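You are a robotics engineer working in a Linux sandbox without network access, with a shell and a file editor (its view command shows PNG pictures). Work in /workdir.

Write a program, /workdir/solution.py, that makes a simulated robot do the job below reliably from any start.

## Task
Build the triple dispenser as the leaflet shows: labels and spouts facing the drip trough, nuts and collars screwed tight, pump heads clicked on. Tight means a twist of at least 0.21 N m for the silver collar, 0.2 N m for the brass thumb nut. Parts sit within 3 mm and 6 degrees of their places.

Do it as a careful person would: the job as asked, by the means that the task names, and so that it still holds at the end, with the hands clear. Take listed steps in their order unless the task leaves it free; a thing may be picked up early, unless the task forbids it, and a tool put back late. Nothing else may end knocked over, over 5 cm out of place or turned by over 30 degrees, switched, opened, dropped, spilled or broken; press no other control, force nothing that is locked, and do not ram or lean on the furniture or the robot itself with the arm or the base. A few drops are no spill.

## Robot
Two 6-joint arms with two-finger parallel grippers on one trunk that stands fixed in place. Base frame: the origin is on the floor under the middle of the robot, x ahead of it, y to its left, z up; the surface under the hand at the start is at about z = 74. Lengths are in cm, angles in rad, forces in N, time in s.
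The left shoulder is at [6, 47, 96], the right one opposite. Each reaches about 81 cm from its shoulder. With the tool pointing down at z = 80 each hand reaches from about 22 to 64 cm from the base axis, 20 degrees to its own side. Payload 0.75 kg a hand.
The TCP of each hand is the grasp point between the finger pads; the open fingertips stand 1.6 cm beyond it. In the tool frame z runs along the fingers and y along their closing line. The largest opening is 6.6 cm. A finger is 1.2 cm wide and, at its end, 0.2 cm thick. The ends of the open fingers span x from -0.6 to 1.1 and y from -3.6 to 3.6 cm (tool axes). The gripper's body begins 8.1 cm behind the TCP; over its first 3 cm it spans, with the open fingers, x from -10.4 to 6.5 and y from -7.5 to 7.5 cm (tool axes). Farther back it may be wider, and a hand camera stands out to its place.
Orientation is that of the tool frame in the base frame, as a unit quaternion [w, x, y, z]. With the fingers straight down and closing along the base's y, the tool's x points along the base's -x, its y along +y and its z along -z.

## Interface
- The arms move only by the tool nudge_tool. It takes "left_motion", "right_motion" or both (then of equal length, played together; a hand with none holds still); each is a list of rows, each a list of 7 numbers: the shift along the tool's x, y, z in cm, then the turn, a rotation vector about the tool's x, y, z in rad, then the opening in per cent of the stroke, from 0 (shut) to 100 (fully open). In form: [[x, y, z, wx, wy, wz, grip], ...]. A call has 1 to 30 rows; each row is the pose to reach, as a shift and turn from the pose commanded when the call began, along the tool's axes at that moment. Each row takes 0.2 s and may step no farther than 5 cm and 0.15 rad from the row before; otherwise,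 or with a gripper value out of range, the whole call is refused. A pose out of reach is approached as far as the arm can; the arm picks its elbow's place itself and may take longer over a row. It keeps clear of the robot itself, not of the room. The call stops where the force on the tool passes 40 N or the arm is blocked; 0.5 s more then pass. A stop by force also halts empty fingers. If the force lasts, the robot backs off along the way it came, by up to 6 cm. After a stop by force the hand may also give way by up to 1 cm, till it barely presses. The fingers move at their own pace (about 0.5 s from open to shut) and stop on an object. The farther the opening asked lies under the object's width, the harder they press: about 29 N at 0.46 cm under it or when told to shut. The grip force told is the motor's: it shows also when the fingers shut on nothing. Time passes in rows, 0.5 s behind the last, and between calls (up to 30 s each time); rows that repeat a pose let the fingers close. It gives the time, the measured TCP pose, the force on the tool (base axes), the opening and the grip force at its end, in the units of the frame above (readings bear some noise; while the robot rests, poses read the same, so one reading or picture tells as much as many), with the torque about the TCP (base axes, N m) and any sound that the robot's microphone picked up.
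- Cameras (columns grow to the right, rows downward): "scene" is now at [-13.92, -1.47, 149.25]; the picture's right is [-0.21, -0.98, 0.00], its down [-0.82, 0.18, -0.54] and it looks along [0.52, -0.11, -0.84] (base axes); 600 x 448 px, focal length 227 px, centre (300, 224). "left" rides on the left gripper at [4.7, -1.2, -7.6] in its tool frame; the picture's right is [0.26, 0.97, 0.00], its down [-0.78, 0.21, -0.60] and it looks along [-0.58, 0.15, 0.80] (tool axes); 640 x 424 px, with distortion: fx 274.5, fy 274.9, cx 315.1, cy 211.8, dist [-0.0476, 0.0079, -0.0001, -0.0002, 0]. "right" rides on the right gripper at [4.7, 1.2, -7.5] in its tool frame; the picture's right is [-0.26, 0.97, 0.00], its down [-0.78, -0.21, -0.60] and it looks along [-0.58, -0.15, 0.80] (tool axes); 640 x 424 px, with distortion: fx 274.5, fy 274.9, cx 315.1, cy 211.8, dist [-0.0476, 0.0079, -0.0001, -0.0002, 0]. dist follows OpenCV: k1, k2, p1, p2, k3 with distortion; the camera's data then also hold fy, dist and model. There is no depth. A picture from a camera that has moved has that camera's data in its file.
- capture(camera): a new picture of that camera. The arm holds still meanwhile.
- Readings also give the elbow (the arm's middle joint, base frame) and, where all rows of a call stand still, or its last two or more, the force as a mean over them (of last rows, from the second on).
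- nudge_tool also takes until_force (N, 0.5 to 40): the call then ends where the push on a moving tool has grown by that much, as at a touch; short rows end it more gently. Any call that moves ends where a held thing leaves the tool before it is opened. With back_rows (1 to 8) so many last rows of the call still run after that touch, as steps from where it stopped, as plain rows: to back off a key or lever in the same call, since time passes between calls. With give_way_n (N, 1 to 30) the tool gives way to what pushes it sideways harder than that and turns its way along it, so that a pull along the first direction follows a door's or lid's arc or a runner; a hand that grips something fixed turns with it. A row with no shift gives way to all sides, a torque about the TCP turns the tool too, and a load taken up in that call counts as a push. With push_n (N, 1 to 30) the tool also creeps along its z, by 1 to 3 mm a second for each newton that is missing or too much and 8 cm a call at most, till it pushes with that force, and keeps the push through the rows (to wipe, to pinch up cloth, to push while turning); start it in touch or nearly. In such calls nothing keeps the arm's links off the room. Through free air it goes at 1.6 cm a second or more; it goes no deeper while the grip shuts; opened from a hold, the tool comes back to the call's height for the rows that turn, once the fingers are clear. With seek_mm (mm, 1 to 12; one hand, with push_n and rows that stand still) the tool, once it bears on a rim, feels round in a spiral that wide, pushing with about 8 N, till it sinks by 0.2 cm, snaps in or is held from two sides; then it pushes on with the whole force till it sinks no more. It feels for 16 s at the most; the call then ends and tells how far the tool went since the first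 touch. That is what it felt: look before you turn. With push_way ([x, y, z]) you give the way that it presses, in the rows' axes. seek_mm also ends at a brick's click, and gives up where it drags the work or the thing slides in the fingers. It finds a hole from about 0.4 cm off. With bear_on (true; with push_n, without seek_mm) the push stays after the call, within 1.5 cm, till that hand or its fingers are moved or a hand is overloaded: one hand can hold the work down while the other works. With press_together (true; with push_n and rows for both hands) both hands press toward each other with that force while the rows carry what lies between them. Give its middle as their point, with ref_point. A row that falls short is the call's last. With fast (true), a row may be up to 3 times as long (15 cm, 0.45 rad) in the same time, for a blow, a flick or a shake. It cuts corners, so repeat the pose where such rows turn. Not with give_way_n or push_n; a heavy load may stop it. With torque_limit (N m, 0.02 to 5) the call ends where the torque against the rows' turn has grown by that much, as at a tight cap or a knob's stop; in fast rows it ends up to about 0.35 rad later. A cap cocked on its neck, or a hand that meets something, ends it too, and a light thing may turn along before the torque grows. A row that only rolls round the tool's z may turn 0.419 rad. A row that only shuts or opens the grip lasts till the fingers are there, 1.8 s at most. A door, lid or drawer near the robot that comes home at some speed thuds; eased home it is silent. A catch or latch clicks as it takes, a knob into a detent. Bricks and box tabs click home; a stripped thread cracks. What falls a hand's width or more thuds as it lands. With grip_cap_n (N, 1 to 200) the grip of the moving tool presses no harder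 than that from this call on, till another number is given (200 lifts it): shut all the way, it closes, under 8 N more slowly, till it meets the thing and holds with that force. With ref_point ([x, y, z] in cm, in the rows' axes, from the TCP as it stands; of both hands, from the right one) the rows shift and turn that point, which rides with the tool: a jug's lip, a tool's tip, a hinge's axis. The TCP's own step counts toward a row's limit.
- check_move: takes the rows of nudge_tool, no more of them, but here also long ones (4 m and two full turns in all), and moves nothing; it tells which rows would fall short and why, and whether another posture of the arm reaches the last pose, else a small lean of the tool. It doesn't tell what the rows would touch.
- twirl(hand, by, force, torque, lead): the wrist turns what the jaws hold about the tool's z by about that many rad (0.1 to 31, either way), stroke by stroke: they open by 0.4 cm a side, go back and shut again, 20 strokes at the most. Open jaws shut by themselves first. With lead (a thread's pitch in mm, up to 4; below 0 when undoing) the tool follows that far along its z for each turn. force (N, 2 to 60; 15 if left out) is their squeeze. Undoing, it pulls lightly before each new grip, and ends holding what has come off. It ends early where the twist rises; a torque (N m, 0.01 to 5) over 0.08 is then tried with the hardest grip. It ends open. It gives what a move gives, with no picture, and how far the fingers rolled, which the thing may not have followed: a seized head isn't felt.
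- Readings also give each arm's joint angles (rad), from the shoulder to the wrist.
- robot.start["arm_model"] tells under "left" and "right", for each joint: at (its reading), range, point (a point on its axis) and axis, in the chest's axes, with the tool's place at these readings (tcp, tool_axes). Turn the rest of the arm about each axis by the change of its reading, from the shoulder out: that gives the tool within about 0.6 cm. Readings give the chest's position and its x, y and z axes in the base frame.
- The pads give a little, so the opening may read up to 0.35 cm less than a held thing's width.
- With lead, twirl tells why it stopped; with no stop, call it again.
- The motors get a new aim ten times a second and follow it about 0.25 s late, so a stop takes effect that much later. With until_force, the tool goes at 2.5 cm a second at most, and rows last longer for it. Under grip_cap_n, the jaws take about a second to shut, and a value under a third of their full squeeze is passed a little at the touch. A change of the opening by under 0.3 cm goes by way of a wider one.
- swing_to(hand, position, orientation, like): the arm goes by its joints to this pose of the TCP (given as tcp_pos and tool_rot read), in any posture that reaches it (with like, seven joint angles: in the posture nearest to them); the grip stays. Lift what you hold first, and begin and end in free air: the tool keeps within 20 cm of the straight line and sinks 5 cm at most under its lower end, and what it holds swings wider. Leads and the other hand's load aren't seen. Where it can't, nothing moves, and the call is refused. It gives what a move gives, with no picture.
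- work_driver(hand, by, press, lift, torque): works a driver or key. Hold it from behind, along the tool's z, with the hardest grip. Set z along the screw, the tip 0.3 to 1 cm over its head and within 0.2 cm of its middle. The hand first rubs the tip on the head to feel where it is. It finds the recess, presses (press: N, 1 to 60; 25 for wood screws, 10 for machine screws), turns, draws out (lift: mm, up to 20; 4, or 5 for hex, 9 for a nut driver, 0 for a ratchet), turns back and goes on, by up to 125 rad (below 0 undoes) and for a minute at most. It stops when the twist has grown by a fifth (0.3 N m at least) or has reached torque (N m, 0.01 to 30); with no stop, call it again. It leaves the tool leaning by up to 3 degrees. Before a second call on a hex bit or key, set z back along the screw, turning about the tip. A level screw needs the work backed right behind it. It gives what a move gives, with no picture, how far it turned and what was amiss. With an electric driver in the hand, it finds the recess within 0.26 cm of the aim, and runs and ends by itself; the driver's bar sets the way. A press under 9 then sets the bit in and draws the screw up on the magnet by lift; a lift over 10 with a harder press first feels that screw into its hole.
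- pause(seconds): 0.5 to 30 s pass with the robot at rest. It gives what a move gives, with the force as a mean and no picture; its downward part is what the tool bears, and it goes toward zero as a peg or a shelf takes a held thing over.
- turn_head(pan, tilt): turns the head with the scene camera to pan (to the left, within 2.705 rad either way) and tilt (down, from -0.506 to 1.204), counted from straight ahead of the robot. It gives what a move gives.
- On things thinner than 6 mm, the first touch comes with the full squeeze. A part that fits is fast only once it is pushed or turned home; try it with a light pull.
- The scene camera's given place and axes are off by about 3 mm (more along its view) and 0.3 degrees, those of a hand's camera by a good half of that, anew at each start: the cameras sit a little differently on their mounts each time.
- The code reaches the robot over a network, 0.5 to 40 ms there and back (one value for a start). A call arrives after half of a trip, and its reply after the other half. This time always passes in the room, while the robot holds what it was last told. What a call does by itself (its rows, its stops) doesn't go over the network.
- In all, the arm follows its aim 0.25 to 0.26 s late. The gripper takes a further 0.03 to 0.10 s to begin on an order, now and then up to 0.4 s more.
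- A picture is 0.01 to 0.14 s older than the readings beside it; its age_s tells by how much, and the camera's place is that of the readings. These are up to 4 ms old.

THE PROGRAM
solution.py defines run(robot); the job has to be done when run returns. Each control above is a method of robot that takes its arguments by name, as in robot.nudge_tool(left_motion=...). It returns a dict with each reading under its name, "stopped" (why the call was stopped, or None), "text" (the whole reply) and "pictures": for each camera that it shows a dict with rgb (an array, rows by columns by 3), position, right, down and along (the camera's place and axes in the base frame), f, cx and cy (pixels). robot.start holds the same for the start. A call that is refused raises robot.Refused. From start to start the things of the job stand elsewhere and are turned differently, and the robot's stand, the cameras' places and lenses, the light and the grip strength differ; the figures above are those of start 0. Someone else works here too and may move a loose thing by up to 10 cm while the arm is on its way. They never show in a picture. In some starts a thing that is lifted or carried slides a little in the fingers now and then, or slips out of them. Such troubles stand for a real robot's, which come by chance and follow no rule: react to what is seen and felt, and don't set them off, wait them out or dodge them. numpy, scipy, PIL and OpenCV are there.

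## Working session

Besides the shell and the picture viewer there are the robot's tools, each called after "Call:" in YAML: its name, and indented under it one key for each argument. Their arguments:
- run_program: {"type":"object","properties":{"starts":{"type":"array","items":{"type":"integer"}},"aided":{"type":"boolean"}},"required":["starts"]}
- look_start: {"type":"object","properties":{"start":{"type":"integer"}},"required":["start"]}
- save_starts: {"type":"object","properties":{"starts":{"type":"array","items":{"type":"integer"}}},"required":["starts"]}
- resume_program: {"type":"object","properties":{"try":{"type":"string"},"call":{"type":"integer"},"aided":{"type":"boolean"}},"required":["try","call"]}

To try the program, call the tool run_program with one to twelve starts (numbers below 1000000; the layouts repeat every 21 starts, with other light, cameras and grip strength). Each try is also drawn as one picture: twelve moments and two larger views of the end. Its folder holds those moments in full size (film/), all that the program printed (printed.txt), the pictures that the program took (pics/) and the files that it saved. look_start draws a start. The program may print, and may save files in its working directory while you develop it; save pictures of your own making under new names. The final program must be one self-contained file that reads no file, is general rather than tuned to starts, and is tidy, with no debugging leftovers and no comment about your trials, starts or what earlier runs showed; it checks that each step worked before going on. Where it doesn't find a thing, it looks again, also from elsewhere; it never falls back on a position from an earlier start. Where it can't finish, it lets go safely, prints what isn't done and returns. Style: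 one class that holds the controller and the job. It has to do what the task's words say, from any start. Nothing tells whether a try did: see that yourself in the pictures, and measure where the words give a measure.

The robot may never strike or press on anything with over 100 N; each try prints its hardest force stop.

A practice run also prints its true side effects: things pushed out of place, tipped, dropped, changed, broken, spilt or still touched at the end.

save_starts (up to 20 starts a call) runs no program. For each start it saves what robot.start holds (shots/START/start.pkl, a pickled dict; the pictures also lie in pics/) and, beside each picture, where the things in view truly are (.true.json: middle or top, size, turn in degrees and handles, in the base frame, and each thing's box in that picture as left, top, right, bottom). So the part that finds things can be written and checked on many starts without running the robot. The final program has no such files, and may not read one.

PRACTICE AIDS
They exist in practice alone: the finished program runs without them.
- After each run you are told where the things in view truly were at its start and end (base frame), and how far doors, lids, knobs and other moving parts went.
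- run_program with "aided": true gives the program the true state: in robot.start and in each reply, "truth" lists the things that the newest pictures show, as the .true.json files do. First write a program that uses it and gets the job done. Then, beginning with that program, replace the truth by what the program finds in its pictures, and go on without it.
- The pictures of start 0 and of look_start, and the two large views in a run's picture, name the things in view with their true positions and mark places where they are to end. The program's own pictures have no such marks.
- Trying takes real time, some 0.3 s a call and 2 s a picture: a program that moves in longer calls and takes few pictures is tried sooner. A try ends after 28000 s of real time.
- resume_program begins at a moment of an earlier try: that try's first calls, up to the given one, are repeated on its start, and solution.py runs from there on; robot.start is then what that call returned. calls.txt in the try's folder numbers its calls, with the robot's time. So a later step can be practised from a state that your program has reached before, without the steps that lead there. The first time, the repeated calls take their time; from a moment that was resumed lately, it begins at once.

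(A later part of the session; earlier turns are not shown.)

```bash
cd /workdir; cat src/f_world.py src/g_find.py
```

```text
# ------------------------------------------------------------------ the gripper's shape

def finger_hulls(width):
    """Blade and knuckle of both fingers as hulls of points, in the tool's frame."""
    blade = [(x, y, 1.58 - d) for d in (0, 4.5) for x in (-0.17 - 0.357 * d, 0.8 + 0.205 * d)
             for y in (0.098 * d, 0.24 + 0.424 * d)]
    side = [(1.8 + 0.97 * np.cos(a), -4.52 + 0.97 * np.sin(a)) for a in np.arange(12) * np.pi / 6]
    knuckle = [(x, y, z) for x, z in side + [(-1.78, -2.9), (-2.5, -5.5), (1.42, -7.2)] for y in (0.58, 2.75)]
    return [(np.array(hull) + (0, width / 2, 0)) * (1, sign, 1) for hull in (blade, knuckle) for sign in (1, -1)]


def finger_edges(width):
    shape = Shape()
    for sign in (1, -1):
        y = width / 2
        shape.line((-0.237, sign * (y + 0.02), 1.375), (-1.237, sign * (y + 0.294), -1.425), pitch=0.2)
        shape.line((0.843, sign * (y + 0.324), 1.375), (1.253, sign * (y + 1.172), -0.625), pitch=0.15)
        shape.line((0, sign * y, 1.575), (0.65, sign * y, 1.575), pitch=0.08)
    return shape


GRIPPER = Shape().filler(-3, 3, -8.5, 8.5, -11.5, -6.5).filler(-11.8, 7.2, -3.2, 3.2, -15, -7).round(0, 0, 4.5, -24, -11)
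FINGERS = Shape().filler(-2.5, 2.8, -6.1, 6.1, -7, -2).filler(-1.5, 1.5, -4.8, 4.8, -2, TIP)
SWEPT = Shape().round(0, 0, 11, -24, -7).round(0, 0, 5.5, -7, TIP)
LINK = Shape().round(0, 0, 5.5, -5, 35)


class Reading:
    """What one arm's motors tell."""

    def __init__(self, hand, reply):
        w, x, y, z = reply[hand + "_tool_rot"]
        self.pose = pose(reply[hand + "_tcp_pos"], Rotation.from_quat([x, y, z, w]).as_matrix())
        coarse, fine = joints_of(hand, reply[hand + "_joint angles"]), joints_for(hand, self.pose)
        self.joints = fine if fine is not None and np.abs(fine - coarse).max() < 0.1 else coarse
        self.width = reply[hand + "_grip_width"]
        self.force = np.array(reply[hand + "_ft_force"], float)


# ------------------------------------------------------------------ where things are

HANDS = ("left", "right")
JOINT_ERROR = np.array([0.03, 0.025, 0.03, 0.05, 0.04, 0.045])
OTHER_ERROR = np.r_[[0.2] * 3, [0.005] * 3, [0.005] * 9, [0.00012] * 9]
DRIFT = np.r_[[0.07] * 3, [0.003] * 3]
STANDING = (0.5, 0.5, 0.01, 0.001, 0.001, 0.05)
SEATED = (0.08, 0.08, 0.03, 0.004, 0.004, 0.015)


class Part:
    """A thing, at a pose on its parent: the table (None), another part, or a hand's name."""

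    def __init__(self, kind, slot):
        self.kind, self.name, self.shape, self.slot = kind, kind.name, kind.shape, slot
        self.parent, self.local = None, np.eye(4)
        self.faces = np.zeros(4)
        self.fitted, self.grip = False, None


def carry(rot, origin, pivot):
    """Takes a step along the axes rot about origin to the base's axes and another pivot."""
    out = np.zeros((6, 6))
    out[:3, :3] = out[3:, 3:] = rot
    out[:3, 3:] = np.cross(rot.T, pivot - origin).T
    return out


class World:
    """A Kalman filter over the parts' poses, the cameras' mounts and the errors of the arms' readings."""

    def __init__(self):
        self.parts, self.readings, self.table, self.steps = [], {}, None, {}
        self.mean, self.cov = np.zeros(0), np.zeros((0, 0))
        self.error = {hand: self.new_slot(np.r_[JOINT_ERROR, OTHER_ERROR, DRIFT]) for hand in HANDS}
        for hand, slot in self.error.items():
            shift = jacobian(hand, joints_for(hand, pose((42, 0.45 * SHOULDER[hand][1], 90), DOWN)))[:3]
            joints = slice(slot.start, slot.start + 6)
            self.cov[joints, joints] = np.linalg.inv(np.diag(JOINT_ERROR ** -2) + shift.T @ shift / 0.5 ** 2)
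        self.mount = {hand: self.new_slot([0.15] * 3 + [0.003] * 3) for hand in HANDS}
        self.mount["scene"] = self.new_slot([0.3, 0.3, 0.5] + [0.005] * 3)

    def new_slot(self, spread):
        start = len(self.mean)
        self.mean = np.r_[self.mean, np.zeros(len(spread))]
        self.cov = np.pad(self.cov, (0, len(spread)))
        self.cov[start:, start:] = np.diag(np.square(spread))
        return slice(start, len(self.mean))

    def add(self, kind, T, parent=None, spread=STANDING):
        part = Part(kind, self.new_slot(np.zeros(6)))
        self.parts.append(part)
        self.put(part, T, parent, spread)
        return part

    def from_edge(self, spots):
        """How far spots (x, y) lie inside the table's edge."""
        middle = self.table.mean(0)
        halves = (self.table[1:3] - self.table[:2]) / 2
        return np.minimum(*(norm(half) - np.abs((spots - middle) @ half) / norm(half) for half in halves))

    def named(self, name):
        return [part for part in self.parts if part.name == name]

    def family(self, part):
        """The part and all that rides on it."""
        return [part] + [kin for child in self.parts if child.parent is part for kin in self.family(child)]

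    def put(self, part, T, parent=None, spread=STANDING):
        """Forgets where a part was; it is now at the base pose T, riding on parent."""
        part.parent, part.local = parent, inv(self.frame(parent)) @ T
        self.mean[part.slot] = 0
        self.cov[part.slot, :] = self.cov[:, part.slot] = 0
        self.loosen(part, spread)

    def loosen(self, part, spread, about=None):
        """Allows for a move of the part along and about the axes of a pose (else the base's axes at the part)."""
        here, rot = self.place(part)[:3, 3], self.frame(part.parent)[:3, :3]
        about = pose(here) if about is None else about
        mix = carry(rot.T, 0 * here, 0 * here) @ carry(about[:3, :3], about[:3, 3], here) * spread
        self.cov[part.slot, part.slot] += mix @ mix.T

    def note(self, hand, reading):
        """Takes an arm's new reading; the part of its error that is bound to the posture fades."""
        if hand in self.readings:
            moved = gap(self.readings[hand].pose, reading.pose)
            kept = np.exp(-norm(moved[:3]) / 30 - norm(moved[3:]) / 1.5)
            drift = slice(self.error[hand].stop - 6, self.error[hand].stop)
            self.mean[drift] *= kept
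            self.cov[drift, :] *= kept
            self.cov[:, drift] *= kept
            self.cov[drift, drift] += np.diag((1 - kept ** 2) * DRIFT ** 2)
        self.readings[hand] = reading

    @staticmethod
    def error_basis(hand, T):
        """The tool's step for each error of the arm other than its joints' offsets."""
        away = T[:3, 3] - (42, 0.45 * SHOULDER[hand][1], 85)
        return np.hstack([np.eye(6), np.kron(np.eye(6), away), np.eye(6)])

    def misread(self, hand, T, joints):
        """The step from a pose as read, at these joints, to the true one."""
        error = self.mean[self.error[hand]]
        key = hand, T.tobytes(), error.tobytes()
        if key not in self.steps:
            if len(self.steps) > 200:
                self.steps.clear()
            self.steps[key] = gap(tool_at(hand, joints), tool_at(hand, joints + error[:6])) + self.error_basis(hand, T) @ error[6:]
        return self.steps[key]

    def tool(self, hand):
        """The tool's true pose."""
        now = self.readings[hand]
        return stepped(now.pose, self.misread(hand, now.pose, now.joints))

    def load(self, hand):
        return next((part for part in self.parts if part.parent == hand), None)

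    def arm(self, hand):
        """Shapes and poses of an arm's fingers, gripper, forearm, upper arm and load."""
        q, tool, part = self.readings[hand].joints, self.tool(hand), self.load(hand)
        upper = pose(SHOULDER[hand], turn((0, 0, q[0])) @ turn((0, q[1] + CRANK, 0)))
        fore = upper @ pose(UPPER * UP, turn((0, q[2] - CRANK, 0)))
        return [(FINGERS, tool), (GRIPPER, tool), (LINK, fore), (LINK, upper)] + ([(part.shape, self.place(part))] if part else [])

    def as_read(self, hand, T):
        """What the arm will read when the tool truly is at T."""
        error = self.mean[self.error[hand]]
        joints = joints_for(hand, within_reach(hand, stepped(T, -self.error_basis(hand, T) @ error[6:])))
        return tool_at(hand, joints - error[:6])

    def frame(self, parent):
        if parent is None:
            return np.eye(4)
        return self.tool(parent) if parent in HANDS else self.place(parent)

    def place(self, part):
        """The part's pose in the base frame."""
        return self.frame(part.parent) @ stepped(part.local, self.mean[part.slot])

    def sway(self, body, pivot):
        """The step of a part or tool about a pivot for each change of the filter's state."""
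        out = np.zeros((6, len(self.mean)))
        while isinstance(body, Part):
            out[:, body.slot] = carry(self.frame(body.parent)[:3, :3], self.place(body)[:3, 3], pivot)
            body = body.parent
        if body is not None:
            now = self.readings[body]
            slopes = np.hstack([jacobian(body, now.joints), self.error_basis(body, now.pose)])
            out[:, self.error[body]] = carry(np.eye(3), now.pose[:3, 3], pivot) @ slopes
        return out

    def aim(self, view):
        """Gives the view its true pose; returns the camera's step for each change of the state."""
        slot = self.mount[view.camera]
        if view.camera == "scene":
            view.T, rot, out = stepped(view.given, self.mean[slot]), np.eye(3), self.sway(None, None)
        else:
            if self.readings[view.camera] is not view.reading:
                self.note(view.camera, view.reading)
            tool = self.tool(view.camera)
            view.T, rot = tool @ stepped(inv(view.reading.pose) @ view.given, self.mean[slot]), tool[:3, :3]
            out = self.sway(view.camera, view.T[:3, 3])
        out[:, slot] = carry(rot, np.zeros(3), np.zeros(3))
        return out

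    def view(self, picture, camera):
        """The picture as a view, with the arms masked."""
        view = View(picture, camera, self.readings.get(camera))
        self.aim(view)
        for hand in HANDS:
            now = self.readings[hand]
            if hand == camera:
                for hull in finger_hulls(now.width):
                    view.cover(view.free, apply(self.tool(hand), hull), 0, 3)
            else:
                for hull in finger_hulls(now.width):
                    view.cover(view.free, apply(self.tool(hand), hull * (1.1, 1.05, 1) + (0, 0, 0.2)), 0, 1)
                for shape, T in self.arm(hand)[1:4]:
                    for corners in shape.corners:
                        view.cover(view.free, apply(T, corners), 0)
        return view

    def blockers(self, view, part=None, T=None, shape=None):
        """The other parts that may hide some of a part, or of a shape at T."""
        def cone(shape, T):
            corners = apply(T, shape.corners.reshape(-1, 3)) - view.T[:3, 3]
            rays = corners / np.linalg.norm(corners, axis=1, keepdims=True)
            middle = rays.mean(0) / norm(rays.mean(0))
            return middle, np.arccos(np.clip((rays @ middle).min(), -1, 1))

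        way, width = cone(shape or part.shape, self.place(part) if T is None else T)
        others = [(other.shape, self.place(other)) for other in self.parts if other is not part]
        cones = [cone(*other) for other in others]
        return [other for other, (axis, half) in zip(others, cones) if way @ axis > np.cos(min(width + half, 3))]

    def learn_mount(self, picture, hand):
        """Finds how the camera sits on the gripper from the edges of the open fingers."""
        view = View(picture, hand, self.readings[hand])
        given, step = inv(view.reading.pose) @ view.given, np.zeros(6)
        prior = np.diag(np.r_[[0.15] * 3, [0.003] * 3] ** -2)
        for reach in (14, 10, 7, 4, 3, 2):
            view.T = stepped(given, step)
            points, pixels, normals, weights = outline(view, finger_edges(view.reading.width), np.eye(4))
            offsets, clear = view.nearest_edges(pixels, normals, reach)
            sides = np.array([view.sample(view.level, pixels + (offsets + k)[:, None] * normals) for k in (-3, 3)])
            weights = 0.3 * clear * (sides.max(0) > 1.4 * sides.min(0)) / (1 + (offsets / (0.5 * reach)) ** 2) ** 2
            slope = -pull(view, points, normals, view.T[:3, 3])
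            known = slope.T @ (slope * weights[:, None]) + prior
            step = step + np.linalg.solve(known, slope.T @ (weights * offsets) - prior @ step)
        slot = self.mount[hand]
        self.mean[slot], self.cov[slot, slot] = step, np.linalg.inv(known)

    def register(self, view, parts, span=0.05):
        """Hints for parts that all seem shifted because the camera is turned by up to span."""
        self.aim(view)
        eye, step = view.T[:3, 3], np.zeros(6)
        for cell, count in ((0.007, int(span / 0.007)), (0.0035, 3)):
            edges = {part: outline(view, part.shape, stepped(self.place(part), step, eye)) for part in parts}
            parts = [part for part in parts if edges[part][3].sum() > 5]
            if not parts:
                return []
            turns = [(np.r_[0, 0, 0, axis * cell * gain], count // fewer)
                     for axis, gain, fewer in zip(view.T[:3, :3].T, (1, 1, 2), (1, 1, 3))]
            score, more = match(view, [np.concatenate(e) for e in zip(*(edges[part] for part in parts))], turns, eye)
            step = step + more
        return [(part, stepped(self.place(part), step, eye)) for part in parts] if score > 0.3 else []

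    def observe(self, view, parts, hints=()):
        """Fits the edges of the parts to the view; hints are (part, pose at which it seems to be).

        Gives for each part in view the share of its edges that were found and their weight.
        """
        camera = self.aim(view)
        start = self.mean.copy()
        if hints:
            terms = []
            for part, seems in hints:
                T = self.place(part)
                points, _, normals, weights = outline(view, part.shape, seems)
                slope = pull(view, points, normals, view.T[:3, 3])
                offsets = slope @ carry(np.eye(3), T[:3, 3], view.T[:3, 3]) @ gap(T, seems)
                terms.append((self.sway(part, view.T[:3, 3]) - camera, slope, offsets, weights * 20 / (weights.sum() + 20)))
            self.weigh(terms, start)
        edges, found, terms = {}, {}, []
        for turn_no, limit in enumerate((6, 4, 3, 2, 1.6)):
            camera, eye, terms = self.aim(view), view.T[:3, 3], []
            for part in parts:
                T = self.place(part)
                if turn_no in (0, 2):
                    points, _, normals, weights = outline(view, part.shape, T)
                    if weights.sum() >= 3:
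                        points, _, normals, weights = outline(view, part.shape, T, self.blockers(view, part))
                    some = slice(None, None, 1 + len(points) // 250)
                    edges[part] = apply(inv(T), points[some]), normals[some], weights[some] * some.step
                local, normals, weights = edges[part]
                if weights.sum() < 3:
                    continue
                points = apply(T, local)
                slope, sway = pull(view, points, normals, eye), self.sway(part, eye) - camera
                scale = view.focal[0] / norm(points.mean(0) - eye)
                doubt = np.sqrt(np.median(((slope @ (sway @ self.cov @ sway.T)) * slope).sum(1)))
                reach = float(np.clip(2.5 * doubt, 1.6, limit * max(1, scale / 16)))
                offsets, clear = view.nearest_edges(view.project(points), normals, reach)
                good = weights * clear / (1 + (offsets / (0.55 * reach)) ** 2) ** 2
                found[part] = good.sum() / weights.sum(), weights.sum()
                if found[part][0] > (0.1 if turn_no < 3 else 0.25):
                    noise = 0.35 ** 2 + (0.015 * scale) ** 2
                    terms.append((sway, slope, offsets, good / noise * 25 / (good.sum() + 25)))
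            gain = self.weigh(terms, start)
        if terms:
            self.cov = self.cov - gain
            self.cov = (self.cov + self.cov.T) / 2
        for part in self.parts:
            part.local = stepped(part.local, self.mean[part.slot])
            self.mean[part.slot] = 0
        self.aim(view)
        return found

    def read_labels(self, view):
        """Gathers for each side of each bottle how much it looks like the label, against the plain band under it."""
        self.aim(view)
        across, up = (axis.ravel() for axis in np.meshgrid(np.linspace(-1.3, 1.3, 5), (1.0, 1.7, 3.6, 4.4, 5.2, 6.0, 6.8)))
        for part in self.parts:
            if part.name not in BOTTLES:
                continue
            for side, T in enumerate(spins(self.place(part), 4)):
                points = apply(T, np.c_[across, np.full(across.size, -2.62), up])
                way = view.T[:3, 3] - points.mean(0)
                facing = -T[:3, 1] @ way / norm(way)
                shown = view.shows(view.project(points)) & (apply(inv(view.T), points)[:, 2] > 2)
                if facing < 0.2 or not shown.any():
                    continue
                for shape, at in self.blockers(view, part):
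                    shown &= ~shape.hides(apply(inv(at), view.T[:3, 3]), apply(inv(at), points), -0.2)
                blue = view.sample(view.tint, view.project(points)) @ (0, -1, 1)
                patch, band = blue[shown & (up > 2)], blue[shown & (up < 2)]
                if len(patch) > 7 and len(band) > 2:
                    lighter = np.median(patch) - np.median(band)
                    label = -0.15 - lighter if part.kind.paint == "white" else lighter - 0.42
                    part.faces[side] += np.clip(label / 0.25, -1, 1) * min(facing * shown.mean() * view.focal[0] / norm(way) / 2, 1)

    def weigh(self, terms, start):
        """One step of the filter from the state start; gives what it would take off the covariance."""
        if not terms:
            self.mean = start.copy()
            return None
        sway = np.vstack([term[0] for term in terms])
        known = block_diag(*(slope.T @ (slope * weights[:, None]) for _, slope, _, weights in terms))
        push = np.concatenate([slope.T @ (weights * offsets) for _, slope, offsets, weights in terms])
        spread = self.cov @ sway.T
        gain = np.linalg.solve((np.eye(len(known)) + known @ sway @ spread).T, spread.T).T
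        self.mean = start + gain @ (push + known @ sway @ (self.mean - start))
        return gain @ known @ spread.T


# ------------------------------------------------------------------ finding things

CELL = 0.35
SURE = {"conditioner": 0.08, "head": 0.26, "nut": 0.25, "trough": 0.25, "bar": 0.27, "grid": 0.2, "collar": 0.19}
WHOLE_TABLE = (16, 84, -66, 66)


def table_outline(view):
    """The corners of the table top, from a view of all of it."""
    image = (painted("table", view.tint) > 0.5).astype(np.uint8) * view.free
    count, labels = cv2.connectedComponents(cv2.morphologyEx(image, cv2.MORPH_OPEN, np.ones((3, 3))))
    top = labels == 1 + np.bincount(labels.ravel(), minlength=count + 1)[1:].argmax()
    spots = view.on_level(np.argwhere(top)[::3, ::-1], TABLE)[:, :2]
    return cv2.boxPoints(cv2.minAreaRect(spots.astype(np.float32)))


def stencil(kind, rest, level):
    """The cut through a resting shape at a level, less a band around it, on the search grid."""
    half = int((np.linalg.norm(apply(rest, kind.shape.corners)[..., :2], axis=-1).max() + 1.5) / CELL)
    x, y = np.meshgrid(*[np.arange(-half, half + 1) * CELL] * 2, indexing="ij")
    inside = kind.shape.distance(apply(inv(rest), np.c_[x.ravel(), y.ravel(), np.full(x.size, level)])).reshape(x.shape) < 0.03
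    away = ndimage.distance_transform_edt(~inside) * CELL
    band = (away > 0.4) & (away < 1.3)
    return (inside / max(inside.sum(), 1) - band / band.sum()).astype(np.float32)


class Search:
    """Looks for kinds of things in several views at once, leaving out what is known."""

    def __init__(self, world, views, area=WHOLE_TABLE, without=()):
        self.world, self.views = world, views
        self.x, self.y = np.meshgrid(np.arange(area[0], area[1], CELL), np.arange(area[2], area[3], CELL), indexing="ij")
        self.roofs = [np.zeros(view.free.shape, np.float32) for view in views]
        self.known = []
        self.inside = world.from_edge(np.stack([self.x, self.y], -1))
        for part in world.parts:
            if part not in without:
                self.leave_out(part.shape, world.place(part))

    def leave_out(self, shape, T):
        self.known.append((shape, T))
        for view, roof in zip(self.views, self.roofs):
            own = np.zeros_like(roof)
            for corners in sorted(apply(T, shape.corners), key=lambda c: c[:, 2].max()):
                view.cover(own, corners, float(corners[:, 2].max()), 1)
            np.maximum(roof, own, out=roof)

    def paint_map(self, paint, level):
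        """How much of a paint the views show at each cell of a level over the table."""
        size = self.x.shape[::-1]
        few = [cv2.resize(axis, (size[0] // 8 + 2, size[1] // 8 + 2), interpolation=cv2.INTER_LINEAR) for axis in (self.x, self.y)]
        cells = np.c_[few[0].ravel(), few[1].ravel(), np.full(few[0].size, TABLE + level)]
        total, weight = np.zeros(self.x.shape, np.float32), np.float32(0.05)
        for view, roof in zip(self.views, self.roofs):
            local = apply(inv(view.T), cells)
            sharp = np.minimum(view.focal[0] / np.maximum(local[:, 2], 1) / 8, 1.5) * (local[:, 2] > 2)
            pixels, sharp = (cv2.resize(values.astype(np.float32).reshape(few[0].shape + (-1,)), size)
                             for values in (view.pixels(local), sharp))
            clear = sharp * view.sample(view.free, pixels) * (view.sample(roof, pixels) < TABLE + level - 0.6)
            total, weight = total + clear * painted(paint, view.sample(view.tint, pixels)), weight + clear
        return (total / weight * (self.inside > 0.5)).astype(np.float32)

    def candidates(self, kind, rest, levels, count):
        """The likeliest poses by colour alone, and the step between the turns that were tried."""
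        maps = [self.paint_map(kind.paint, level) for level in levels]
        stencils = [stencil(kind, rest, level) for level in levels]
        first, last = kind.turns if rest[2, 2] > 0.9 else (0, 2 * np.pi)
        step = np.clip(3.5 / (len(stencils[0]) * CELL), 0.1, 0.26)
        best, yaws = np.full(self.x.shape, -1, np.float32), np.zeros(self.x.shape)
        for yaw in np.arange(first, last + 0.01, step):
            score = 0
            for image, cut in zip(maps, stencils):
                spin = cv2.getRotationMatrix2D((len(cut) // 2,) * 2, np.degrees(yaw), 1)
                score = score + cv2.filter2D(image, -1, cv2.warpAffine(cut, spin, cut.shape), borderType=cv2.BORDER_CONSTANT)
            yaws[score > best] = yaw
            best = np.maximum(best, score)
        best = best / len(levels) * (self.inside > 1.2)
        peaks = np.argwhere((best == ndimage.maximum_filter(best, 9)) & (best > 0.08))
        peaks = sorted(map(tuple, peaks), key=lambda p: -best[p])[:count]
        return [(best[p], standing(self.x[p], self.y[p], yaws[p]) @ rest) for p in peaks], step

    def confirm(self, kind, T, twist):
        """The edge contrast that the best views show for a thing near T, and where they show it."""
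        seen = [outline(view, kind.shape, T)[3].sum() * view.focal[0] / norm(T[:3, 3] - view.T[:3, 3]) for view in self.views]
        scores, steps, weights = [], [], []
        for k in np.argsort(seen)[::-1][:4]:
            view = self.views[k]
            if seen[k] > 0.2 * max(seen):
                edges = outline(view, kind.shape, T, self.known)
                score, at = slide(view, kind, T, 1.0, twist, edges)
                scores.append(score)
                steps.append(gap(T, at))
                weights.append(edges[3].sum() * view.focal[0] / norm(T[:3, 3] - view.T[:3, 3]) + 1e-6)
        if not scores:
            return 0.0, T
        return np.average(scores, weights=weights), stepped(T, np.average(steps, 0, weights * (np.array(scores) + 0.01) ** 4))

    def find(self, kind, count=1, rest=None, levels=None):
        """Likely (score, pose) of a kind, best first; a score over 1 is that of a thing that is there."""
        rest = np.eye(4) if rest is None else rest
        candidates, step = self.candidates(kind, rest, levels or kind.levels, count + 3)
        scored = []
        for colour, T in candidates:
            if colour < 0.35 * candidates[min(count, len(candidates)) - 1][0]:
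                continue
            ways = [stepped(T, np.r_[0, 0, 0, 0, 0, np.radians(yaw)]) for yaw in kind.doubts]
            edge, T = max((self.confirm(kind, way, step) for way in ways), key=lambda c: c[0])
            scored.append((np.sqrt(colour) * edge ** 2 / SURE.get(kind.name, 0.17), T))
        chosen = []
        for entry in sorted(scored, key=lambda c: -c[0]):
            if all(norm(gap(entry[1], other[1])[:3]) > 2.0 for other in chosen):
                chosen.append(entry)
        return chosen
```

```bash
cd /workdir; cat src/d_view.py; cat exp/dev.py exp/r4.py devlib.py lg.sh lq.sh
```

```text
# ------------------------------------------------------------------ pictures

FAINT = 0.012
BINS = 12


def ramp(value, low, high):
    return np.clip((value - low) / (high - low), 0, 1)


def painted(paint, tint):
    """How well tints (log red/green, log green/blue, log green, each less the table's) fit a paint."""
    red, yellow, light = tint[..., 0], tint[..., 1], tint[..., 2]
    hue = red / np.maximum(yellow, 0.05)
    grey = ramp(yellow, -0.015, -0.045) * ramp(np.abs(red), 0.18, 0.12)
    return {
        "black": lambda: ramp(light, -0.55, -0.9) * ramp(np.abs(red), 0.2, 0.12) * ramp(yellow, 0.25, 0.15),
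        "steel": lambda: grey * ramp(light, -1.15, -0.85),
        "white": lambda: grey * ramp(light, -0.9, -0.5),
        "brass": lambda: ramp(yellow, 0.15, 0.35) * ramp(hue, 0.5, 0.38) * ramp(red, 0.0, 0.04),
        "wood": lambda: ramp(yellow, 0.1, 0.25) * ramp(hue, 0.25, 0.36) * ramp(hue, 0.8, 0.62),
        "brown": lambda: ramp(red, 0.12, 0.25) * ramp(hue, 0.5, 0.65),
        "green": lambda: ramp(red, -0.1, -0.2) * ramp(yellow, -0.03, 0.03),
        "table": lambda: ramp(np.abs(yellow), 0.05, 0.025) * ramp(np.abs(red), 0.05, 0.025) * ramp(light, -0.9, -0.6),
    }[paint]()


class View:
    """A picture with its lens, its pose, its colour gradients and the readings it was taken at."""

    def __init__(self, picture, camera="scene", reading=None):
        self.camera, self.reading = camera, reading
        self.rgb = picture["rgb"]
        self.size = self.rgb.shape[1::-1]
        self.focal = np.array([picture["f"], picture.get("fy", picture["f"])])
        self.centre = np.array([picture["cx"], picture["cy"]])
        self.dist = np.array(picture.get("dist", np.zeros(5)), float)
        u, _, vt = np.linalg.svd(np.c_[picture["right"], picture["down"], picture["along"]])
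        self.T = self.given = pose(picture["position"], u @ vt)
        self.smooth = cv2.GaussianBlur(self.rgb.astype(np.float32), (0, 0), 0.7)
        self.gx = cv2.Sobel(self.smooth, cv2.CV_32F, 1, 0, ksize=3, scale=1 / 8)
        self.gy = cv2.Sobel(self.smooth, cv2.CV_32F, 0, 1, ksize=3, scale=1 / 8)
        self.level = cv2.GaussianBlur(mean_of(self.smooth), (0, 0), 1.5) + 25
        self.free = np.zeros(self.rgb.shape[:2], np.uint8)
        self.free[3:-3, 3:-3] = 1

    @cached_property
    def tint(self):
        """Each pixel's colour against that of the table."""
        log = np.log(self.smooth + 4)
        tint = np.dstack([log[..., 0] - log[..., 1], log[..., 1] - log[..., 2], log[..., 1]])
        coarse = np.argwhere(self.free[::8, ::8])[:, ::-1] * 8
        spot = self.on_level(coarse, TABLE)
        on_table = (spot[:, 0] > 24) & (spot[:, 0] < 70) & (np.abs(spot[:, 1]) < 56) & (self.rays(coarse)[:, 2] < 0)
        samples = self.sample(tint, coarse[on_table] if on_table.sum() > 30 else coarse)
        cream = samples[(np.abs(samples[:, 0] - 0.04) < 0.1) & (samples[:, 1] > 0.03) & (samples[:, 1] < 0.26)]
        cream = cream if len(cream) > 10 else samples
        return tint - np.median(cream[cream[:, 2] >= np.median(cream[:, 2]) - 0.1], 0)

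    @cached_property
    def ridges(self):
        """Edge contrast from 0 to 255 at each pixel, for each direction of the edge's normal."""
        xx, xy, yy = (mean_of(a * b) / self.level ** 2 for a, b in
                      ((self.gx, self.gx), (self.gx, self.gy), (self.gy, self.gy)))
        across = [cv2.sqrt(np.abs(xx * float(np.cos(a) ** 2) + xy * float(np.sin(2 * a)) + yy * float(np.sin(a) ** 2)))
                  for a in np.arange(BINS) * np.pi / BINS]
        strength = [np.maximum(across[k] - 1.2 * across[k - BINS // 2], 0) for k in range(BINS)]
        return np.array([(255 * s / (s + 2 * FAINT)).astype(np.uint8) * self.free for s in strength])

    def pixels(self, local):
        """Pixels of points given in the camera's frame."""
        flat = local[:, :2] / np.maximum(local[:, 2:], 0.3)
        r2 = np.minimum(flat[:, :1] ** 2 + flat[:, 1:] ** 2, 4.0)
        return self.centre + self.focal * flat * (1 + self.dist[0] * r2 + self.dist[1] * r2 * r2)

    def project(self, points):
        return self.pixels(apply(inv(self.T), np.atleast_2d(points)))

    def rays(self, pixels):
        """Directions through pixels, in the base frame."""
        bent = (np.atleast_2d(pixels) - self.centre) / self.focal
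        flat = bent
        for _ in range(5):
            r2 = (flat ** 2).sum(1, keepdims=True)
            flat = bent / (1 + self.dist[0] * r2 + self.dist[1] * r2 * r2)
        return np.c_[flat, np.ones(len(flat))] @ self.T[:3, :3].T

    def on_level(self, pixels, z):
        rays = self.rays(pixels)
        return self.T[:3, 3] + rays * ((z - self.T[2, 3]) / rays[:, 2:])

    def shows(self, pixels):
        col, row = np.round(pixels).astype(int).T
        inside = (col >= 0) & (col < self.size[0]) & (row >= 0) & (row < self.size[1])
        return inside & (self.free[np.clip(row, 0, self.size[1] - 1), np.clip(col, 0, self.size[0] - 1)] > 0)

    def cover(self, image, points, value, rim=0):
        """Paints the hull of the points into an image of the picture's size."""
        local = apply(inv(self.T), points)
        if (local[:, 2] > 0.3).sum() > 2:
            hull = cv2.convexHull(np.clip(self.pixels(local), -3000, 3000).round().astype(np.int32))
            cv2.fillConvexPoly(image, hull, value)
            if rim:
                cv2.polylines(image, [hull], True, value, 2 * rim)

    @staticmethod
    def sample(image, pixels):
        grid = np.ascontiguousarray(pixels, np.float32).reshape(len(pixels), -1, 2)
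        out = cv2.remap(image, grid, None, cv2.INTER_LINEAR, borderMode=cv2.BORDER_CONSTANT)
        return out.reshape(pixels.shape[:-1] + image.shape[2:])

    def nearest_edges(self, pixels, normals, reach):
        """For each pixel the offset of the likeliest edge along its normal, and how clear it is (0 to 1)."""
        offsets = np.arange(-np.ceil(reach) - 1, np.ceil(reach) + 1.1, 0.5 if reach < 4 else 1.0)
        line = pixels[:, None] + offsets[:, None] * normals[:, None]
        side = np.c_[-normals[:, 1], normals[:, 0]][:, None] * 1.2
        gx, gy = (sum(self.sample(image, line + k * side) for k in (-1, 0, 1)) / 3 for image in (self.gx, self.gy))
        nx, ny = normals.T.astype(np.float32)[:, :, None, None]
        across, along = np.sqrt(mean_of((gx * nx + gy * ny) ** 2)), np.sqrt(mean_of((gy * nx - gx * ny) ** 2))
        left, mid, right = across[:, :-2], across[:, 1:-1], across[:, 2:]
        peak = (mid >= left) & (mid > right) & (self.sample(self.free, line[:, 1:-1]) > 0)
        strength = np.maximum(mid - 1.2 * along[:, 1:-1], 0) / (self.sample(self.level, line[:, 1:-1]) + 1)
        clear = strength ** 2 / (strength ** 2 + FAINT ** 2)
        merit = peak * clear * strength ** 0.25 * np.exp(-0.5 * (offsets[1:-1] / (0.6 * reach)) ** 2)
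        best = merit.argmax(1)
        rows = np.arange(len(pixels))
        a, b, c = left[rows, best], mid[rows, best], right[rows, best]
        fine = 0.5 * (a - c) / np.minimum(a - 2 * b + c, -1e-6) * (offsets[1] - offsets[0])
        return offsets[1:-1][best] + np.clip(fine, -1, 1), (peak * clear)[rows, best]


def mean_of(colours):
    return (colours[..., 0] + colours[..., 1] + colours[..., 2]) / 3


def outline(view, shape, T, blockers=()):
    """The edge points of a shape at pose T that the view shows: points, pixels, normals, weights."""
    eye = view.T[:3, 3]
    local_eye = apply(inv(T), eye)
    local, tangents, weights = shape.edges(local_eye)
    points = apply(T, local)
    seen = apply(inv(view.T), points)
    pixels = view.pixels(seen)
    ahead = view.pixels(seen + 0.02 * tangents @ (view.T[:3, :3].T @ T[:3, :3]).T) - pixels
    length = np.hypot(*ahead.T)
    keep = np.flatnonzero((seen[:, 2] > 1) & view.shows(pixels) & (length > 1e-4))
    if len(shape.solids) and len(keep):
        keep = keep[~shape.hides(local_eye, local[keep])]
    for other, at in blockers:
        if len(keep):
            back = inv(at)
            keep = keep[~other.hides(apply(back, eye), apply(back, points[keep]), -0.05)]
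    normals = np.c_[-ahead[keep, 1], ahead[keep, 0]] / length[keep, None]
    slant = np.minimum(1, length[keep] * seen[keep, 2] / (0.02 * view.focal[0]) * 1.5)
    return points[keep], pixels[keep], normals, weights[keep] * slant


def pull(view, points, normals, pivot):
    """How far edge points move along their normals for a step of their body about a pivot."""
    seen = apply(inv(view.T), points)
    scale = normals * view.focal / seen[:, 2:]
    force = np.c_[scale, -(scale * seen[:, :2]).sum(1) / seen[:, 2]] @ view.T[:3, :3].T
    return np.c_[force, np.cross(points - pivot, force)]


def match(view, edges, steps, pivot):
    """Tries every sum of one multiple of each (step, count) on an outline.

    Gives the edge contrast at the best of them, and that step about the pivot.
    """
    points, pixels, normals, weights = edges
    if weights.sum() < 4:
        return 0.0, np.zeros(6)
    some = np.searchsorted(np.cumsum(weights), (np.arange(96) + 0.5) / 96 * weights.sum())
    points, pixels, normals = points[some], pixels[some], normals[some]
    tries = np.stack(np.meshgrid(*(np.arange(-n, n + 1) for _, n in steps)), -1).reshape(-1, len(steps))
    moves = np.array([view.project(points + s[:3] + np.cross(s[3:], points - pivot)) - pixels for s, _ in steps], np.float32)
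    col, row = (np.clip(tries.astype(np.float32) @ moves[..., k] + (pixels[:, k] + 0.5).astype(np.float32),
                        0, view.size[k] - 1).astype(np.int32) for k in (0, 1))
    bins = np.round(np.arctan2(normals[:, 1], normals[:, 0]) / np.pi * BINS).astype(np.int32) % BINS
    spots = row * view.size[0] + col
    contrast = view.ridges.ravel()[spots + bins * view.free.size].sum(1) / 255
    score = contrast / np.maximum(view.free.ravel()[spots].sum(1), 0.75 * len(some))
    best = (score * (1 - 0.04 * ((tries / [max(n, 1) for _, n in steps]) ** 2).sum(1))).argmax()
    return float(score[best]), tries[best] @ np.array([s for s, _ in steps])


def slide(view, kind, T, span, twist, edges):
    """Score and pose of a thing with these edges that may have moved by span and turned by twist on its level."""
    cell = max(1.3 * norm(T[:3, 3] - view.T[:3, 3]) / view.focal[0], span / 18)
    size = np.abs(kind.shape.corners[..., :2]).max() if kind.alike or T[2, 2] < 0.9 else 0
    turns = min(int(np.ceil(twist * size / cell)), 5)
    axes = np.eye(6)
    steps = [(axes[0] * cell, int(np.ceil(span / cell))), (axes[1] * cell, int(np.ceil(span / cell))),
             (axes[5] * twist / max(turns, 1), turns)]
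    score, step = match(view, edges, steps, T[:3, 3])
    return score, stepped(T, step)
import pickle,time,os,traceback,re
NAME={'dispenser rack':'rack','shampoo bottle':'shampoo','white pump':'pump','conditioner bottle':'conditioner','body wash bottle':'body wash','spacer sleeve':'sleeve','lock bar':'bar','drip trough':'trough','drip grid':'grid','silver collar':'collar','black pump head':'head','brass thumb nut':'nut'}
cv2.setNumThreads(1)
def f1(v,n=1): return '['+' '.join(f'{x:.{n}f}' for x in np.ravel(v))+']'
class Spy:
    def __init__(s,robot,owner): s.r=robot;s.o=owner;s.start=robot.start;s.n=0;s.clock=0;s.truth=None;s.Refused=robot.Refused;s.seen=set()
    def __getattr__(s,k):
        f=getattr(s.r,k)
        def g(**a):
            s.n+=1;r=f(**a);s.clock=r.get('clock',s.clock);s.truth=r.get('truth',s.truth) if k=='capture' else s.truth;s.reply=r
            t=r.get('text','');h='left' if 'left_motion' in a else 'right'
            snd=[l for l in t.splitlines() if l.startswith('heard')]
            opt={x:y for x,y in a.items() if 'motion' not in x}
            if k=='nudge_tool' and (r.get('stopped') or snd or 'torque_limit' in a or 'seek_mm' in a):
                st=r.get('stopped') or '';key=re.sub(r'[\d.]+','',st)
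                if key in s.seen: st=re.sub(r'stopped in row (\d+) \(\w+ hand\): (.{0,18}).*',r'r\1 \2',st)
                s.seen.add(key)
                s.o.say('     !',*[f'{x[:3]}={y}' for x,y in opt.items()],f"/{len(a[h+'_motion'])}",st,*snd,'F',f1(r[h+'_ft_force'],0),f"M{r[h+'_wrist_torque'][2]:.2f}")
            elif k!='nudge_tool' and (r.get('stopped') or snd): s.o.say('     !',k,r.get('stopped'),*snd)
            if k=='twirl' or a.get('seek_mm'): s.o.say('  TEXT',[l for l in t.splitlines() if not l.startswith(('left_','right_','chest','head','clock'))])
            return r
        return g
class Dev(Builder):
    def __init__(s,robot):
        s.f=open('log.txt','w');s.plays=[];s.k=0;s.step='';s.short=[];s.shots=[]
        super().__init__(robot);s.robot=Spy(robot,s)
    def say(s,*a): print(f'{s.robot.clock:5.0f} c{s.robot.n}',*a,file=s.f,flush=True)
    def state(s):
        W=s.world;ix=lambda p:W.parts.index(p) if isinstance(p,Part) else p
        return dict(mean=W.mean,cov=W.cov,table=W.table,parts=[(p.name,p.slot,ix(p.parent),p.local,p.faces,p.fitted,p.grip and p.kind.grips.index(p.grip)) for p in W.parts],aim=s.aim,grip=s.grip,learned=s.learned,rd={h:vars(r) for h,r in W.readings.items()},n=s.robot.n,lost=[ix(p) for p in s.lost])
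    def play(s,hand,aims,**o):
        a0,q0=s.aim[hand],s.joints(hand);r=super().play(hand,aims,**o);h=s.world.load(hand)
        s.plays.append(dict(h=hand,n=s.robot.n,t=s.robot.clock,a0=joints_for(hand,a0),q0=q0,aims=[joints_for(hand,T) for T in aims],q=s.joints(hand),stop=r['stopped'],load=h and h.name,step=s.step,f=s.world.readings[hand].force,o=o,fn=[x.name for x in traceback.extract_stack()[-8:-1]]));return r
    def mark(s,name):
        pickle.dump(s.plays,open('plays.pkl','wb'))
        pickle.dump(s.state(),open(f'state{s.robot.n}.pkl','wb'));s.say('==',name)
    def true_of(s,p):
        T=s.world.place(p);c=[]
        for t in s.robot.truth or []:
            if NAME.get(t['name'])==p.name:
                X=standing(*t['centre'][:2],np.radians(t['yaw']),t['foot_top_z'][0])@pose((0,1.7*(p.name=='head'),0));c.append((norm(gap(T,X)[:3]),X))
        c=[x for x in c if x[0]<4 or len(s.world.named(p.name))==1]
        return min(c,key=lambda a:a[0])[1] if c else None
    def err(s,p):
        X=s.true_of(p)
        if X is None: return '-'
        T=s.world.place(p);return f1((T-X)[:3,3],2)+(f'{np.degrees(wrap(yaw_of(T)-yaw_of(X),2*np.pi/p.kind.alike)):.0f}' if p.kind.alike else '')
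    def capture(s,camera):
        r=s.robot.capture(camera=camera);s.k+=1;s.pic=r['pictures'][camera]
        if os.path.exists('/workdir/KEEP'): pickle.dump(dict(h=camera,pic={**s.pic,'rgb':cv2.imencode('.png',s.pic['rgb'])[1]},truth=r.get('truth'),state=s.state()),open(f'shot{s.k}.pkl','wb'))
        return s.world.view(s.pic,camera)
    def overlay(s,v,text):
        W=s.world;im=np.ascontiguousarray(v.rgb[...,::-1])
        for p in W.parts:
            px=outline(v,p.shape,W.place(p))[1]
            if len(px): px=outline(v,p.shape,W.place(p),W.blockers(v,p))[1]
            for x,y in px.round().astype(int): im[y,x]=(0,255,0) if p.parent in HANDS else (0,0,255)
        cv2.putText(im,f'{s.k} {text}',(4,418),0,.6,(0,255,255),2);cv2.imwrite(f'o{s.k:03}.jpg',im,[1,92])
    def look(s,hand,part=None):
        ok=super().look(hand,part);W=s.world;h=W.load(hand) or W.load(other(hand));p=h or part;seat=getattr(s,'seat',None)
        s.say(f'   #{s.k}',hand[0],'' if ok else 'NOT SEEN',p and p.name,p and s.err(p),*(['rack',s.err(s.rack)] if s.robot.truth else []),*([s.off(h,seat)] if h and seat else []),*([f'h {s.height(s.thing,seat):.2f}'] if s.step.startswith('screw') else []))
        s.overlay(s.view,f'{s.step}');return ok
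    def grasp(s,part,hold,source,*a):
        s.seat=None;s.step='grasp '+part.name;s.say('grasp',part.name,hold.hand,hold.pitch,part.kind.grips.index(hold.grip),f'{hold.cost:.1f}',f1(s.world.place(part)[:3,3]));super().grasp(part,hold,source,*a);s.say('  in',f1(apply(part.local,part.grip.spot),2))
    def set_grip(s,hand,w,*a):
        r=super().set_grip(hand,w,*a)
        if w==0: s.say('  width',r,s.robot.reply[hand+'_gripper_force'])
        return r
    def set_down(s,part,poses): s.step='down '+part.name;super().set_down(part,poses);s.say('down',part.name,f1(s.world.place(part)[:3,3]));s.short.append('>'+part.name[:2])
    def off(s,part,seat): T=s.world.place(part);g=gap(s.goal_for(part,s.seat_of(seat))@part.local,T);return f1(g[:3],2)+f1(np.degrees(g[3:]))
    def insert(s,part,seat): s.seat=seat;s.step='insert '+part.name;super().insert(part,seat)
    def screw(s,part,seat): s.seat=seat;s.thing=part;s.step='screw '+part.name;s.mark(s.step);super().screw(part,seat)
    def roll(s,hand,to,*a,**o):
        q=s.joints(hand)[5];r=super().roll(hand,to,*a,**o)
        if o: s.say(f'  rolled {s.joints(hand)[5]-q:.2f}')
        return r
    def relax(s,hand): s.F=s.world.readings[hand].force;super().relax(hand)
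    def lower(s,part,T,height,*a,**o):
        r=super().lower(part,T,height,*a,**o);F=s.world.readings[part.parent].force;s.say(f'  lower {height:.2f}',s.off(part,s.seat) if s.seat else f'{s.world.place(part)[2,3]-T[2,3]:.2f}','F',f1(F,0),*(['TOUCH',f1(s.F,0)] if r else []));return r
    def wiggle(s,part,seat,*a): super().wiggle(part,seat,*a);s.say('  wiggle',*a,s.off(part,seat));s.short.append('~')
    def seek(s,part,*a): s.mark('seek '+part.name);s.short.append('seek:'+part.name);super().seek(part,*a);s.say('  found',f1(s.world.place(part)[:3,3]),s.err(part))
    def label_known(s,b): f=f1(b.faces);k=super().label_known(b);s.say('label',b.name,f,k);return k
    def watch(s,hand,*a): super().watch(hand,*a);s.watching or s.say('NO WITNESS')
    def recover(s,t): s.say('TROUBLE',t);s.short.append(f'<{t}>');super().recover(t)
    def fit(s,part,seat): s.mark('fit '+part.name);super().fit(part,seat);s.short.append(part.name[:2])
    def drag(s,p,lane): s.mark('drag to '+f1(lane[-1][:2,3]));super().drag(p,lane);s.say('dragged',f1(s.world.place(p)[:2,3]),f'{np.degrees(yaw_of(s.world.place(p))):.0f}');s.short.append('D')
    def assemble(s):
        s.mark('assemble');pickle.dump([(p.name,s.world.place(p),p.faces) for p in s.world.parts]+[('table',s.world.table,0)],open('world.pkl','wb'));super().assemble()
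def guarded(b,f):
    t=time.time()
    try: f()
    except Trouble as e: b.short.append(f'FAIL {e}');b.say('FAIL',e)
    except Exception: b.short.append(traceback.format_exc()[-500:]);b.say(traceback.format_exc())
    b.mark('end');print(*b.short,f'| real {time.time()-t:.0f} cpu {time.process_time():.0f}')
def run(robot):
    b=Dev(robot);guarded(b,b.build)
def steps(b):
    b.take_stock(b.survey());b.mark('stock');W=b.world;rack=b.rack
    pickle.dump([(p.name,W.place(p),p.faces) for p in W.parts]+[('table',W.table,0)],open('world.pkl','wb'))
    def t(f,*a):
        try: f(*a)
        except Trouble as e:
            b.say('FAIL',e);b.short.append('FAIL '+str(e))
            b.lost.clear()
            for h in HANDS:
                if W.load(h): p=W.load(h);b.release(p,W.place(p));b.rise(h)
    b.stand_at=W.place(W.named('stand')[0]);deck=11.2
    b.persist(b.shove,rack,b.rack_home())
    pockets=[Seat(rack,(k*PITCH,ROW,POCKET),[PLATE-POCKET]) for k in(-1,0,1)]
    name,seat=min(zip(BOTTLES,pockets),key=lambda pr:b.seat_of(pr[1])[1,3]);bottle=W.named(name)[0]
    t(b.fill,name,[seat])
    t(b.fill,"sleeve",[Seat(rack,(x,ROW,PLATE),[ROD_TOP-PLATE]) for x in(-ROD,ROD)])
    t(b.fill,"bar",[Seat(rack,(0,ROW,deck-BAR),[POCKET+BOTTLE-deck+BAR,ROD_TOP-deck+BAR])])
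    t(b.fill,"nut",[min([Seat(rack,(x,ROW,deck),[ROD_TOP-deck],.7,.14) for x in(-ROD,ROD)],key=lambda s:b.seat_of(s)[1,3])])
    t(b.fill,"pump",[Seat(bottle,(0,0,BOTTLE-FLANGE),[FLANGE,2.55])])
    t(b.fill,"collar",[Seat(bottle,(0,0,11.2),[4.75,3.1,1.55],.9,.4)])
    t(b.fill,"head",[Seat(bottle,(0,0,14.95),[1.0],clicks=True)])
def run(robot):
    b=Dev(robot);guarded(b,lambda:steps(b))
import pickle,json,sys,glob
_src=''.join(open(f).read() for f in sorted(glob.glob('/workdir/src/[a-z]_*.py')))
exec(compile(_src,'/workdir/v/all.py','exec'))
open('/workdir/v/all.py','w').write(_src)
def f1(v,n=1): return '['+' '.join(f'{x:.{n}f}' for x in np.ravel(v))+']'
def restore(S):
    b=Builder.__new__(Builder);W=b.world=World();W.mean,W.cov,W.table=S['mean'].copy(),S['cov'].copy(),S['table']
    for name,slot,par,local,faces,fitted,grip in S['parts']:
        p=Part(KINDS[name],slot);p.local,p.faces,p.fitted=local.copy(),faces.copy(),fitted;p.grip=None if grip is None else p.kind.grips[grip];p.parent=par;W.parts.append(p)
    for p in W.parts:
        if isinstance(p.parent,int): p.parent=W.parts[p.parent]
    for h,d in S['rd'].items():
        r=Reading.__new__(Reading);r.__dict__.update(d);W.readings[h]=r
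    b.aim,b.grip,b.learned=dict(S['aim']),dict(S['grip']),S['learned'];b.lost=[W.parts[i] for i in S['lost']];b.rack=W.parts[0] if W.parts else None
    b.adrift=set();b.watching=None;b.heard='';b.view=None
    return b
def shot(run,k):
    D=pickle.load(open(f'/workdir/runs/{run}/shot{k}.pkl','rb'));b=restore(D['state']);pic={**D['pic'],'rgb':cv2.imdecode(D['pic']['rgb'],1)}
    b.capture=lambda cam:b.world.view(pic,cam);return b,D['h'],pic,D
def overlay(W,v,scale=1):
    im=cv2.resize(np.ascontiguousarray(v.rgb[...,::-1]),None,fx=scale,fy=scale,interpolation=cv2.INTER_CUBIC)
    for p in W.parts:
        px=outline(v,p.shape,W.place(p))[1]
        if len(px): px=outline(v,p.shape,W.place(p),W.blockers(v,p))[1]
        for x,y in ((px+.5)*scale-.5).round().astype(int): im[y:y+1+(scale>2),x:x+1+(scale>2)]=(0,255,0) if p.parent in HANDS else (0,0,255)
    return im
def set_joints(W,h,q):
    r=Reading.__new__(Reading);r.__dict__.update(vars(W.readings[h]));r.joints=q;r.pose=tool_at(h,q);W.note(h,r)
#!/bin/bash
# lg.sh run_start [from-pattern] [n]
sed 's/\b0\././g;s/  */ /g;s/(the readings.*//;s/; the commanded.*//' runs/$1/log.txt | awk -v p="$2" 'p==""||$0~p{f=1} f' | cut -c1-${W:-140} | head -${3:-40}
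#!/bin/bash
# lq.sh run from to  (robot seconds)
sed 's/\b0\././g;s/  */ /g;s/rack \[[^]]*\]-\?[0-9]*//g;s/; the commanded pose is now the measured one//;s/(the readings.*//' runs/$1/log.txt | awk -v a=$2 -v b=$3 '$1>=a&&$1<=b' | grep -v "${X:-zzzz}" | cut -c1-${W:-130}
```

```bash
cd /workdir; free -m; ls runs | tr '\n' ' '; echo; ls runs/015_start10 | grep -v '^o[0-9]\|^shot\|^state' ; grep -l "slipped\|left the tool" runs/*/log.txt; for f in $(grep -l "slipped" runs/*/log.txt); do echo == $f; grep -B6 -A8 "slipped" $f | sed 's/\b0\././g;s/  */ /g;s/rack \[[^]]*\]-\?[0-9]*//g' | cut -c1-200 | head -60; done; df -h /workdir | tail -1
```

```text
               total        used        free      shared  buff/cache   available
Mem:            3984         322        3605          13         279        3662
Swap:              0           0           0
003_start0 004_start0 005_start0 006_start0 007_start0 007_start3 008_start1 008_start10 008_start12 008_start14 008_start15 008_start18 008_start3 008_start5 009_start10 009_start14 009_start15 009_start3 010_start0 010_start1 010_start10 010_start12 010_start14 010_start15 010_start3 010_start6 011_start11 011_start4 011_start9 012_start11 013_start0 013_start16 013_start17 014_start13 014_start18 014_start2 014_start7 015_start10 015_start12 015_start18 015_start2 015_start6 
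calls.txt
film.png
log.txt
plays.pkl
printed.txt
solution.py
world.pkl
runs/011_start4/log.txt
runs/015_start10/log.txt
runs/015_start12/log.txt
runs/015_start18/log.txt
runs/015_start2/log.txt
runs/015_start6/log.txt
== runs/015_start12/log.txt
 76 c35 ! unt=14.0 /7 stopped in row 7 (right hand): the force on the tool changed by as much as was asked; the commanded pose now lies on the row's line, as far along as the tool got F [0 -0 0] M0.03
 76 c37 #15 r grid [.13 .07 -.01]-0 
 84 c43 width 1.09 33.4
 86 c44 in [.04 .00 .70]
 88 c47 #16 r grid [-.48 -.35 1.50]-3 
 90 c48 ! unt=14.0 /11 stopped in row 1 (right hand): the held thing left the tool; the commanded pose is now the measured one F [-1 -0 -1] M0.04
 90 c48 TROUBLE the grid slipped from the fingers
 92 c50 == seek grid
 101 c55 found [27.9 -35.3 74.0] [-.11 .09 -.00]-1
 101 c55 grasp trough right 0 0 .0 [36.2 -15.5 74.0]
 106 c57 #19 r trough [-.09 .01 .00]-1 
 109 c59 #20 r trough [-.10 .00 .00]-1 
 114 c63 width 3.47 33.3
 116 c64 in [.20 -.00 .63]
 121 c66 #21 r trough [-.36 .09 .10]-1 
/dev/vda        252G  2.9G   79G   4% /
```

```bash
cd /workdir; for r in runs/01[0-5]*; do [ -f $r/log.txt ] && echo "$r $(grep -c ' grasp ' $r/log.txt) $(tail -1 $r/log.txt | cut -c1-12)"; done | column -c 200
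```

```text
bash: column: command not found
```

```bash
cd /workdir; for r in runs/01[0-5]*; do [ -f $r/log.txt ] && echo -n "${r#runs/}:$(grep -c ' grasp ' $r/log.txt) "; done; echo; grep -H "left the\|slipp" runs/01*/log.txt | cut -c1-170; sed 's/\b0\././g;s/  */ /g' runs/011_start4/log.txt | grep -B8 -A6 "left the" | cut -c1-170; cat runs/015_start12/printed.txt | cut -c1-600 | head -40
```

```text
011_start11:17 011_start4:17 011_start9:5 012_start11:13 013_start0:8 013_start16:14 013_start17:11 014_start13:2 014_start18:1 014_start2:2 014_start7:2 015_start10:20 015_start12:23 015_start18:20 015_start2:19 015_start6:16 
runs/011_start4/log.txt:  275 c157   ! nudge_tool stopped in row 8 (right hand): the held thing left the tool; the commanded pose is now the measured one
runs/011_start4/log.txt:  275 c157 TROUBLE the right arm was stopped: stopped in row 8 (right hand): the held thing left the tool; the commanded pose is now the measured 
runs/015_start10/log.txt:  692 c391      ! tor=0.1 /14 stopped in row 6 (right hand): the held thing left the tool; the commanded pose is now the measured one F [1 0 0] M
runs/015_start12/log.txt:   90 c48      ! unt=14.0 /11 stopped in row 1 (right hand): the held thing left the tool; the commanded pose is now the measured one F [-1 -0 -1
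runs/015_start12/log.txt:   90 c48 TROUBLE the grid slipped from the fingers
runs/015_start18/log.txt:  812 c441      ! tor=0.1 /14 stopped in row 8 (right hand): the held thing left the tool; the commanded pose is now the measured one F [-1 -0 -0
runs/015_start18/log.txt: 1072 c606 TROUBLE the right arm was stopped in row 1 (right hand): the held thing left the tool; the commanded pose is now the measured one
runs/015_start2/log.txt:  972 c558      ! tor=0.3 /29 stopped in row 6 (right hand): the held thing left the tool; the commanded pose is now the measured one F [2 1 1] M0
runs/015_start6/log.txt:  997 c554      ! tor=0.3 /29 stopped in row 13 (right hand): the held thing left the tool; the commanded pose is now the measured one F [-0 0 1] 
 247 c141 aligned [-.01 -.04 1.63][-.3 -.3 -.2]
 249 c142 lower .45 [.03 .06 .24][.0 -.1 .1]
 250 c143 lower -.70 [.08 -.09 .23][-.2 .1 -.3]
 254 c146 == fit grid
 254 c146 grasp grid right 0 [39.9 -42.8 74.0]
 264 c149 look#33 r grid True [.1 -.2 -.0]-0 rack [.3 -.2 .0]-0 
 267 c151 look#34 r grid True [.1 -.2 -.0]-0 rack [.3 -.2 .0]-0 
 271 c155 width 1.13
 275 c157 ! nudge_tool stopped in row 8 (right hand): the held thing left the tool; the commanded pose is now the measured one
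 275 c157 TROUBLE the right arm was stopped: stopped in row 8 (right hand): the held thing left the tool; the commanded pose is now the measured one
 275 c157 seek grid
 284 c161 found [44.0 -44.5 74.0] [.1 -.3 -.0]1
 284 c161 == fit grid
 284 c161 grasp grid right 0 [44.0 -44.5 74.0]
 288 c163 look#37 r grid True [.2 -.2 -.0]0 rack [.3 -.2 .0]-0 
 291 c165 look#38 r grid True [.2 -.2 -.0]0 rack [.3 -.2 .0]-0 
<the grid slipped from the fingers> seek:grid >tr D >sh <the fingers do not get around the shampoo> sh >sl ~ sl ~ sl ~ ~ ~ ~ <the bar does not go all the way in> ba >nu <the fingers do not get around the nut> <the fingers do not get around the nut> <the fingers do not get around the nut> <the fingers do not get around the nut> <the fingers do not get around the nut> <the fingers do not get around the nut> FAIL the fingers do not get around the nut <the fingers do not get around the pump> <the fingers do not get around the pump> <the pump is not where it should be> seek:stand pu ~ co ~ he | rea
```

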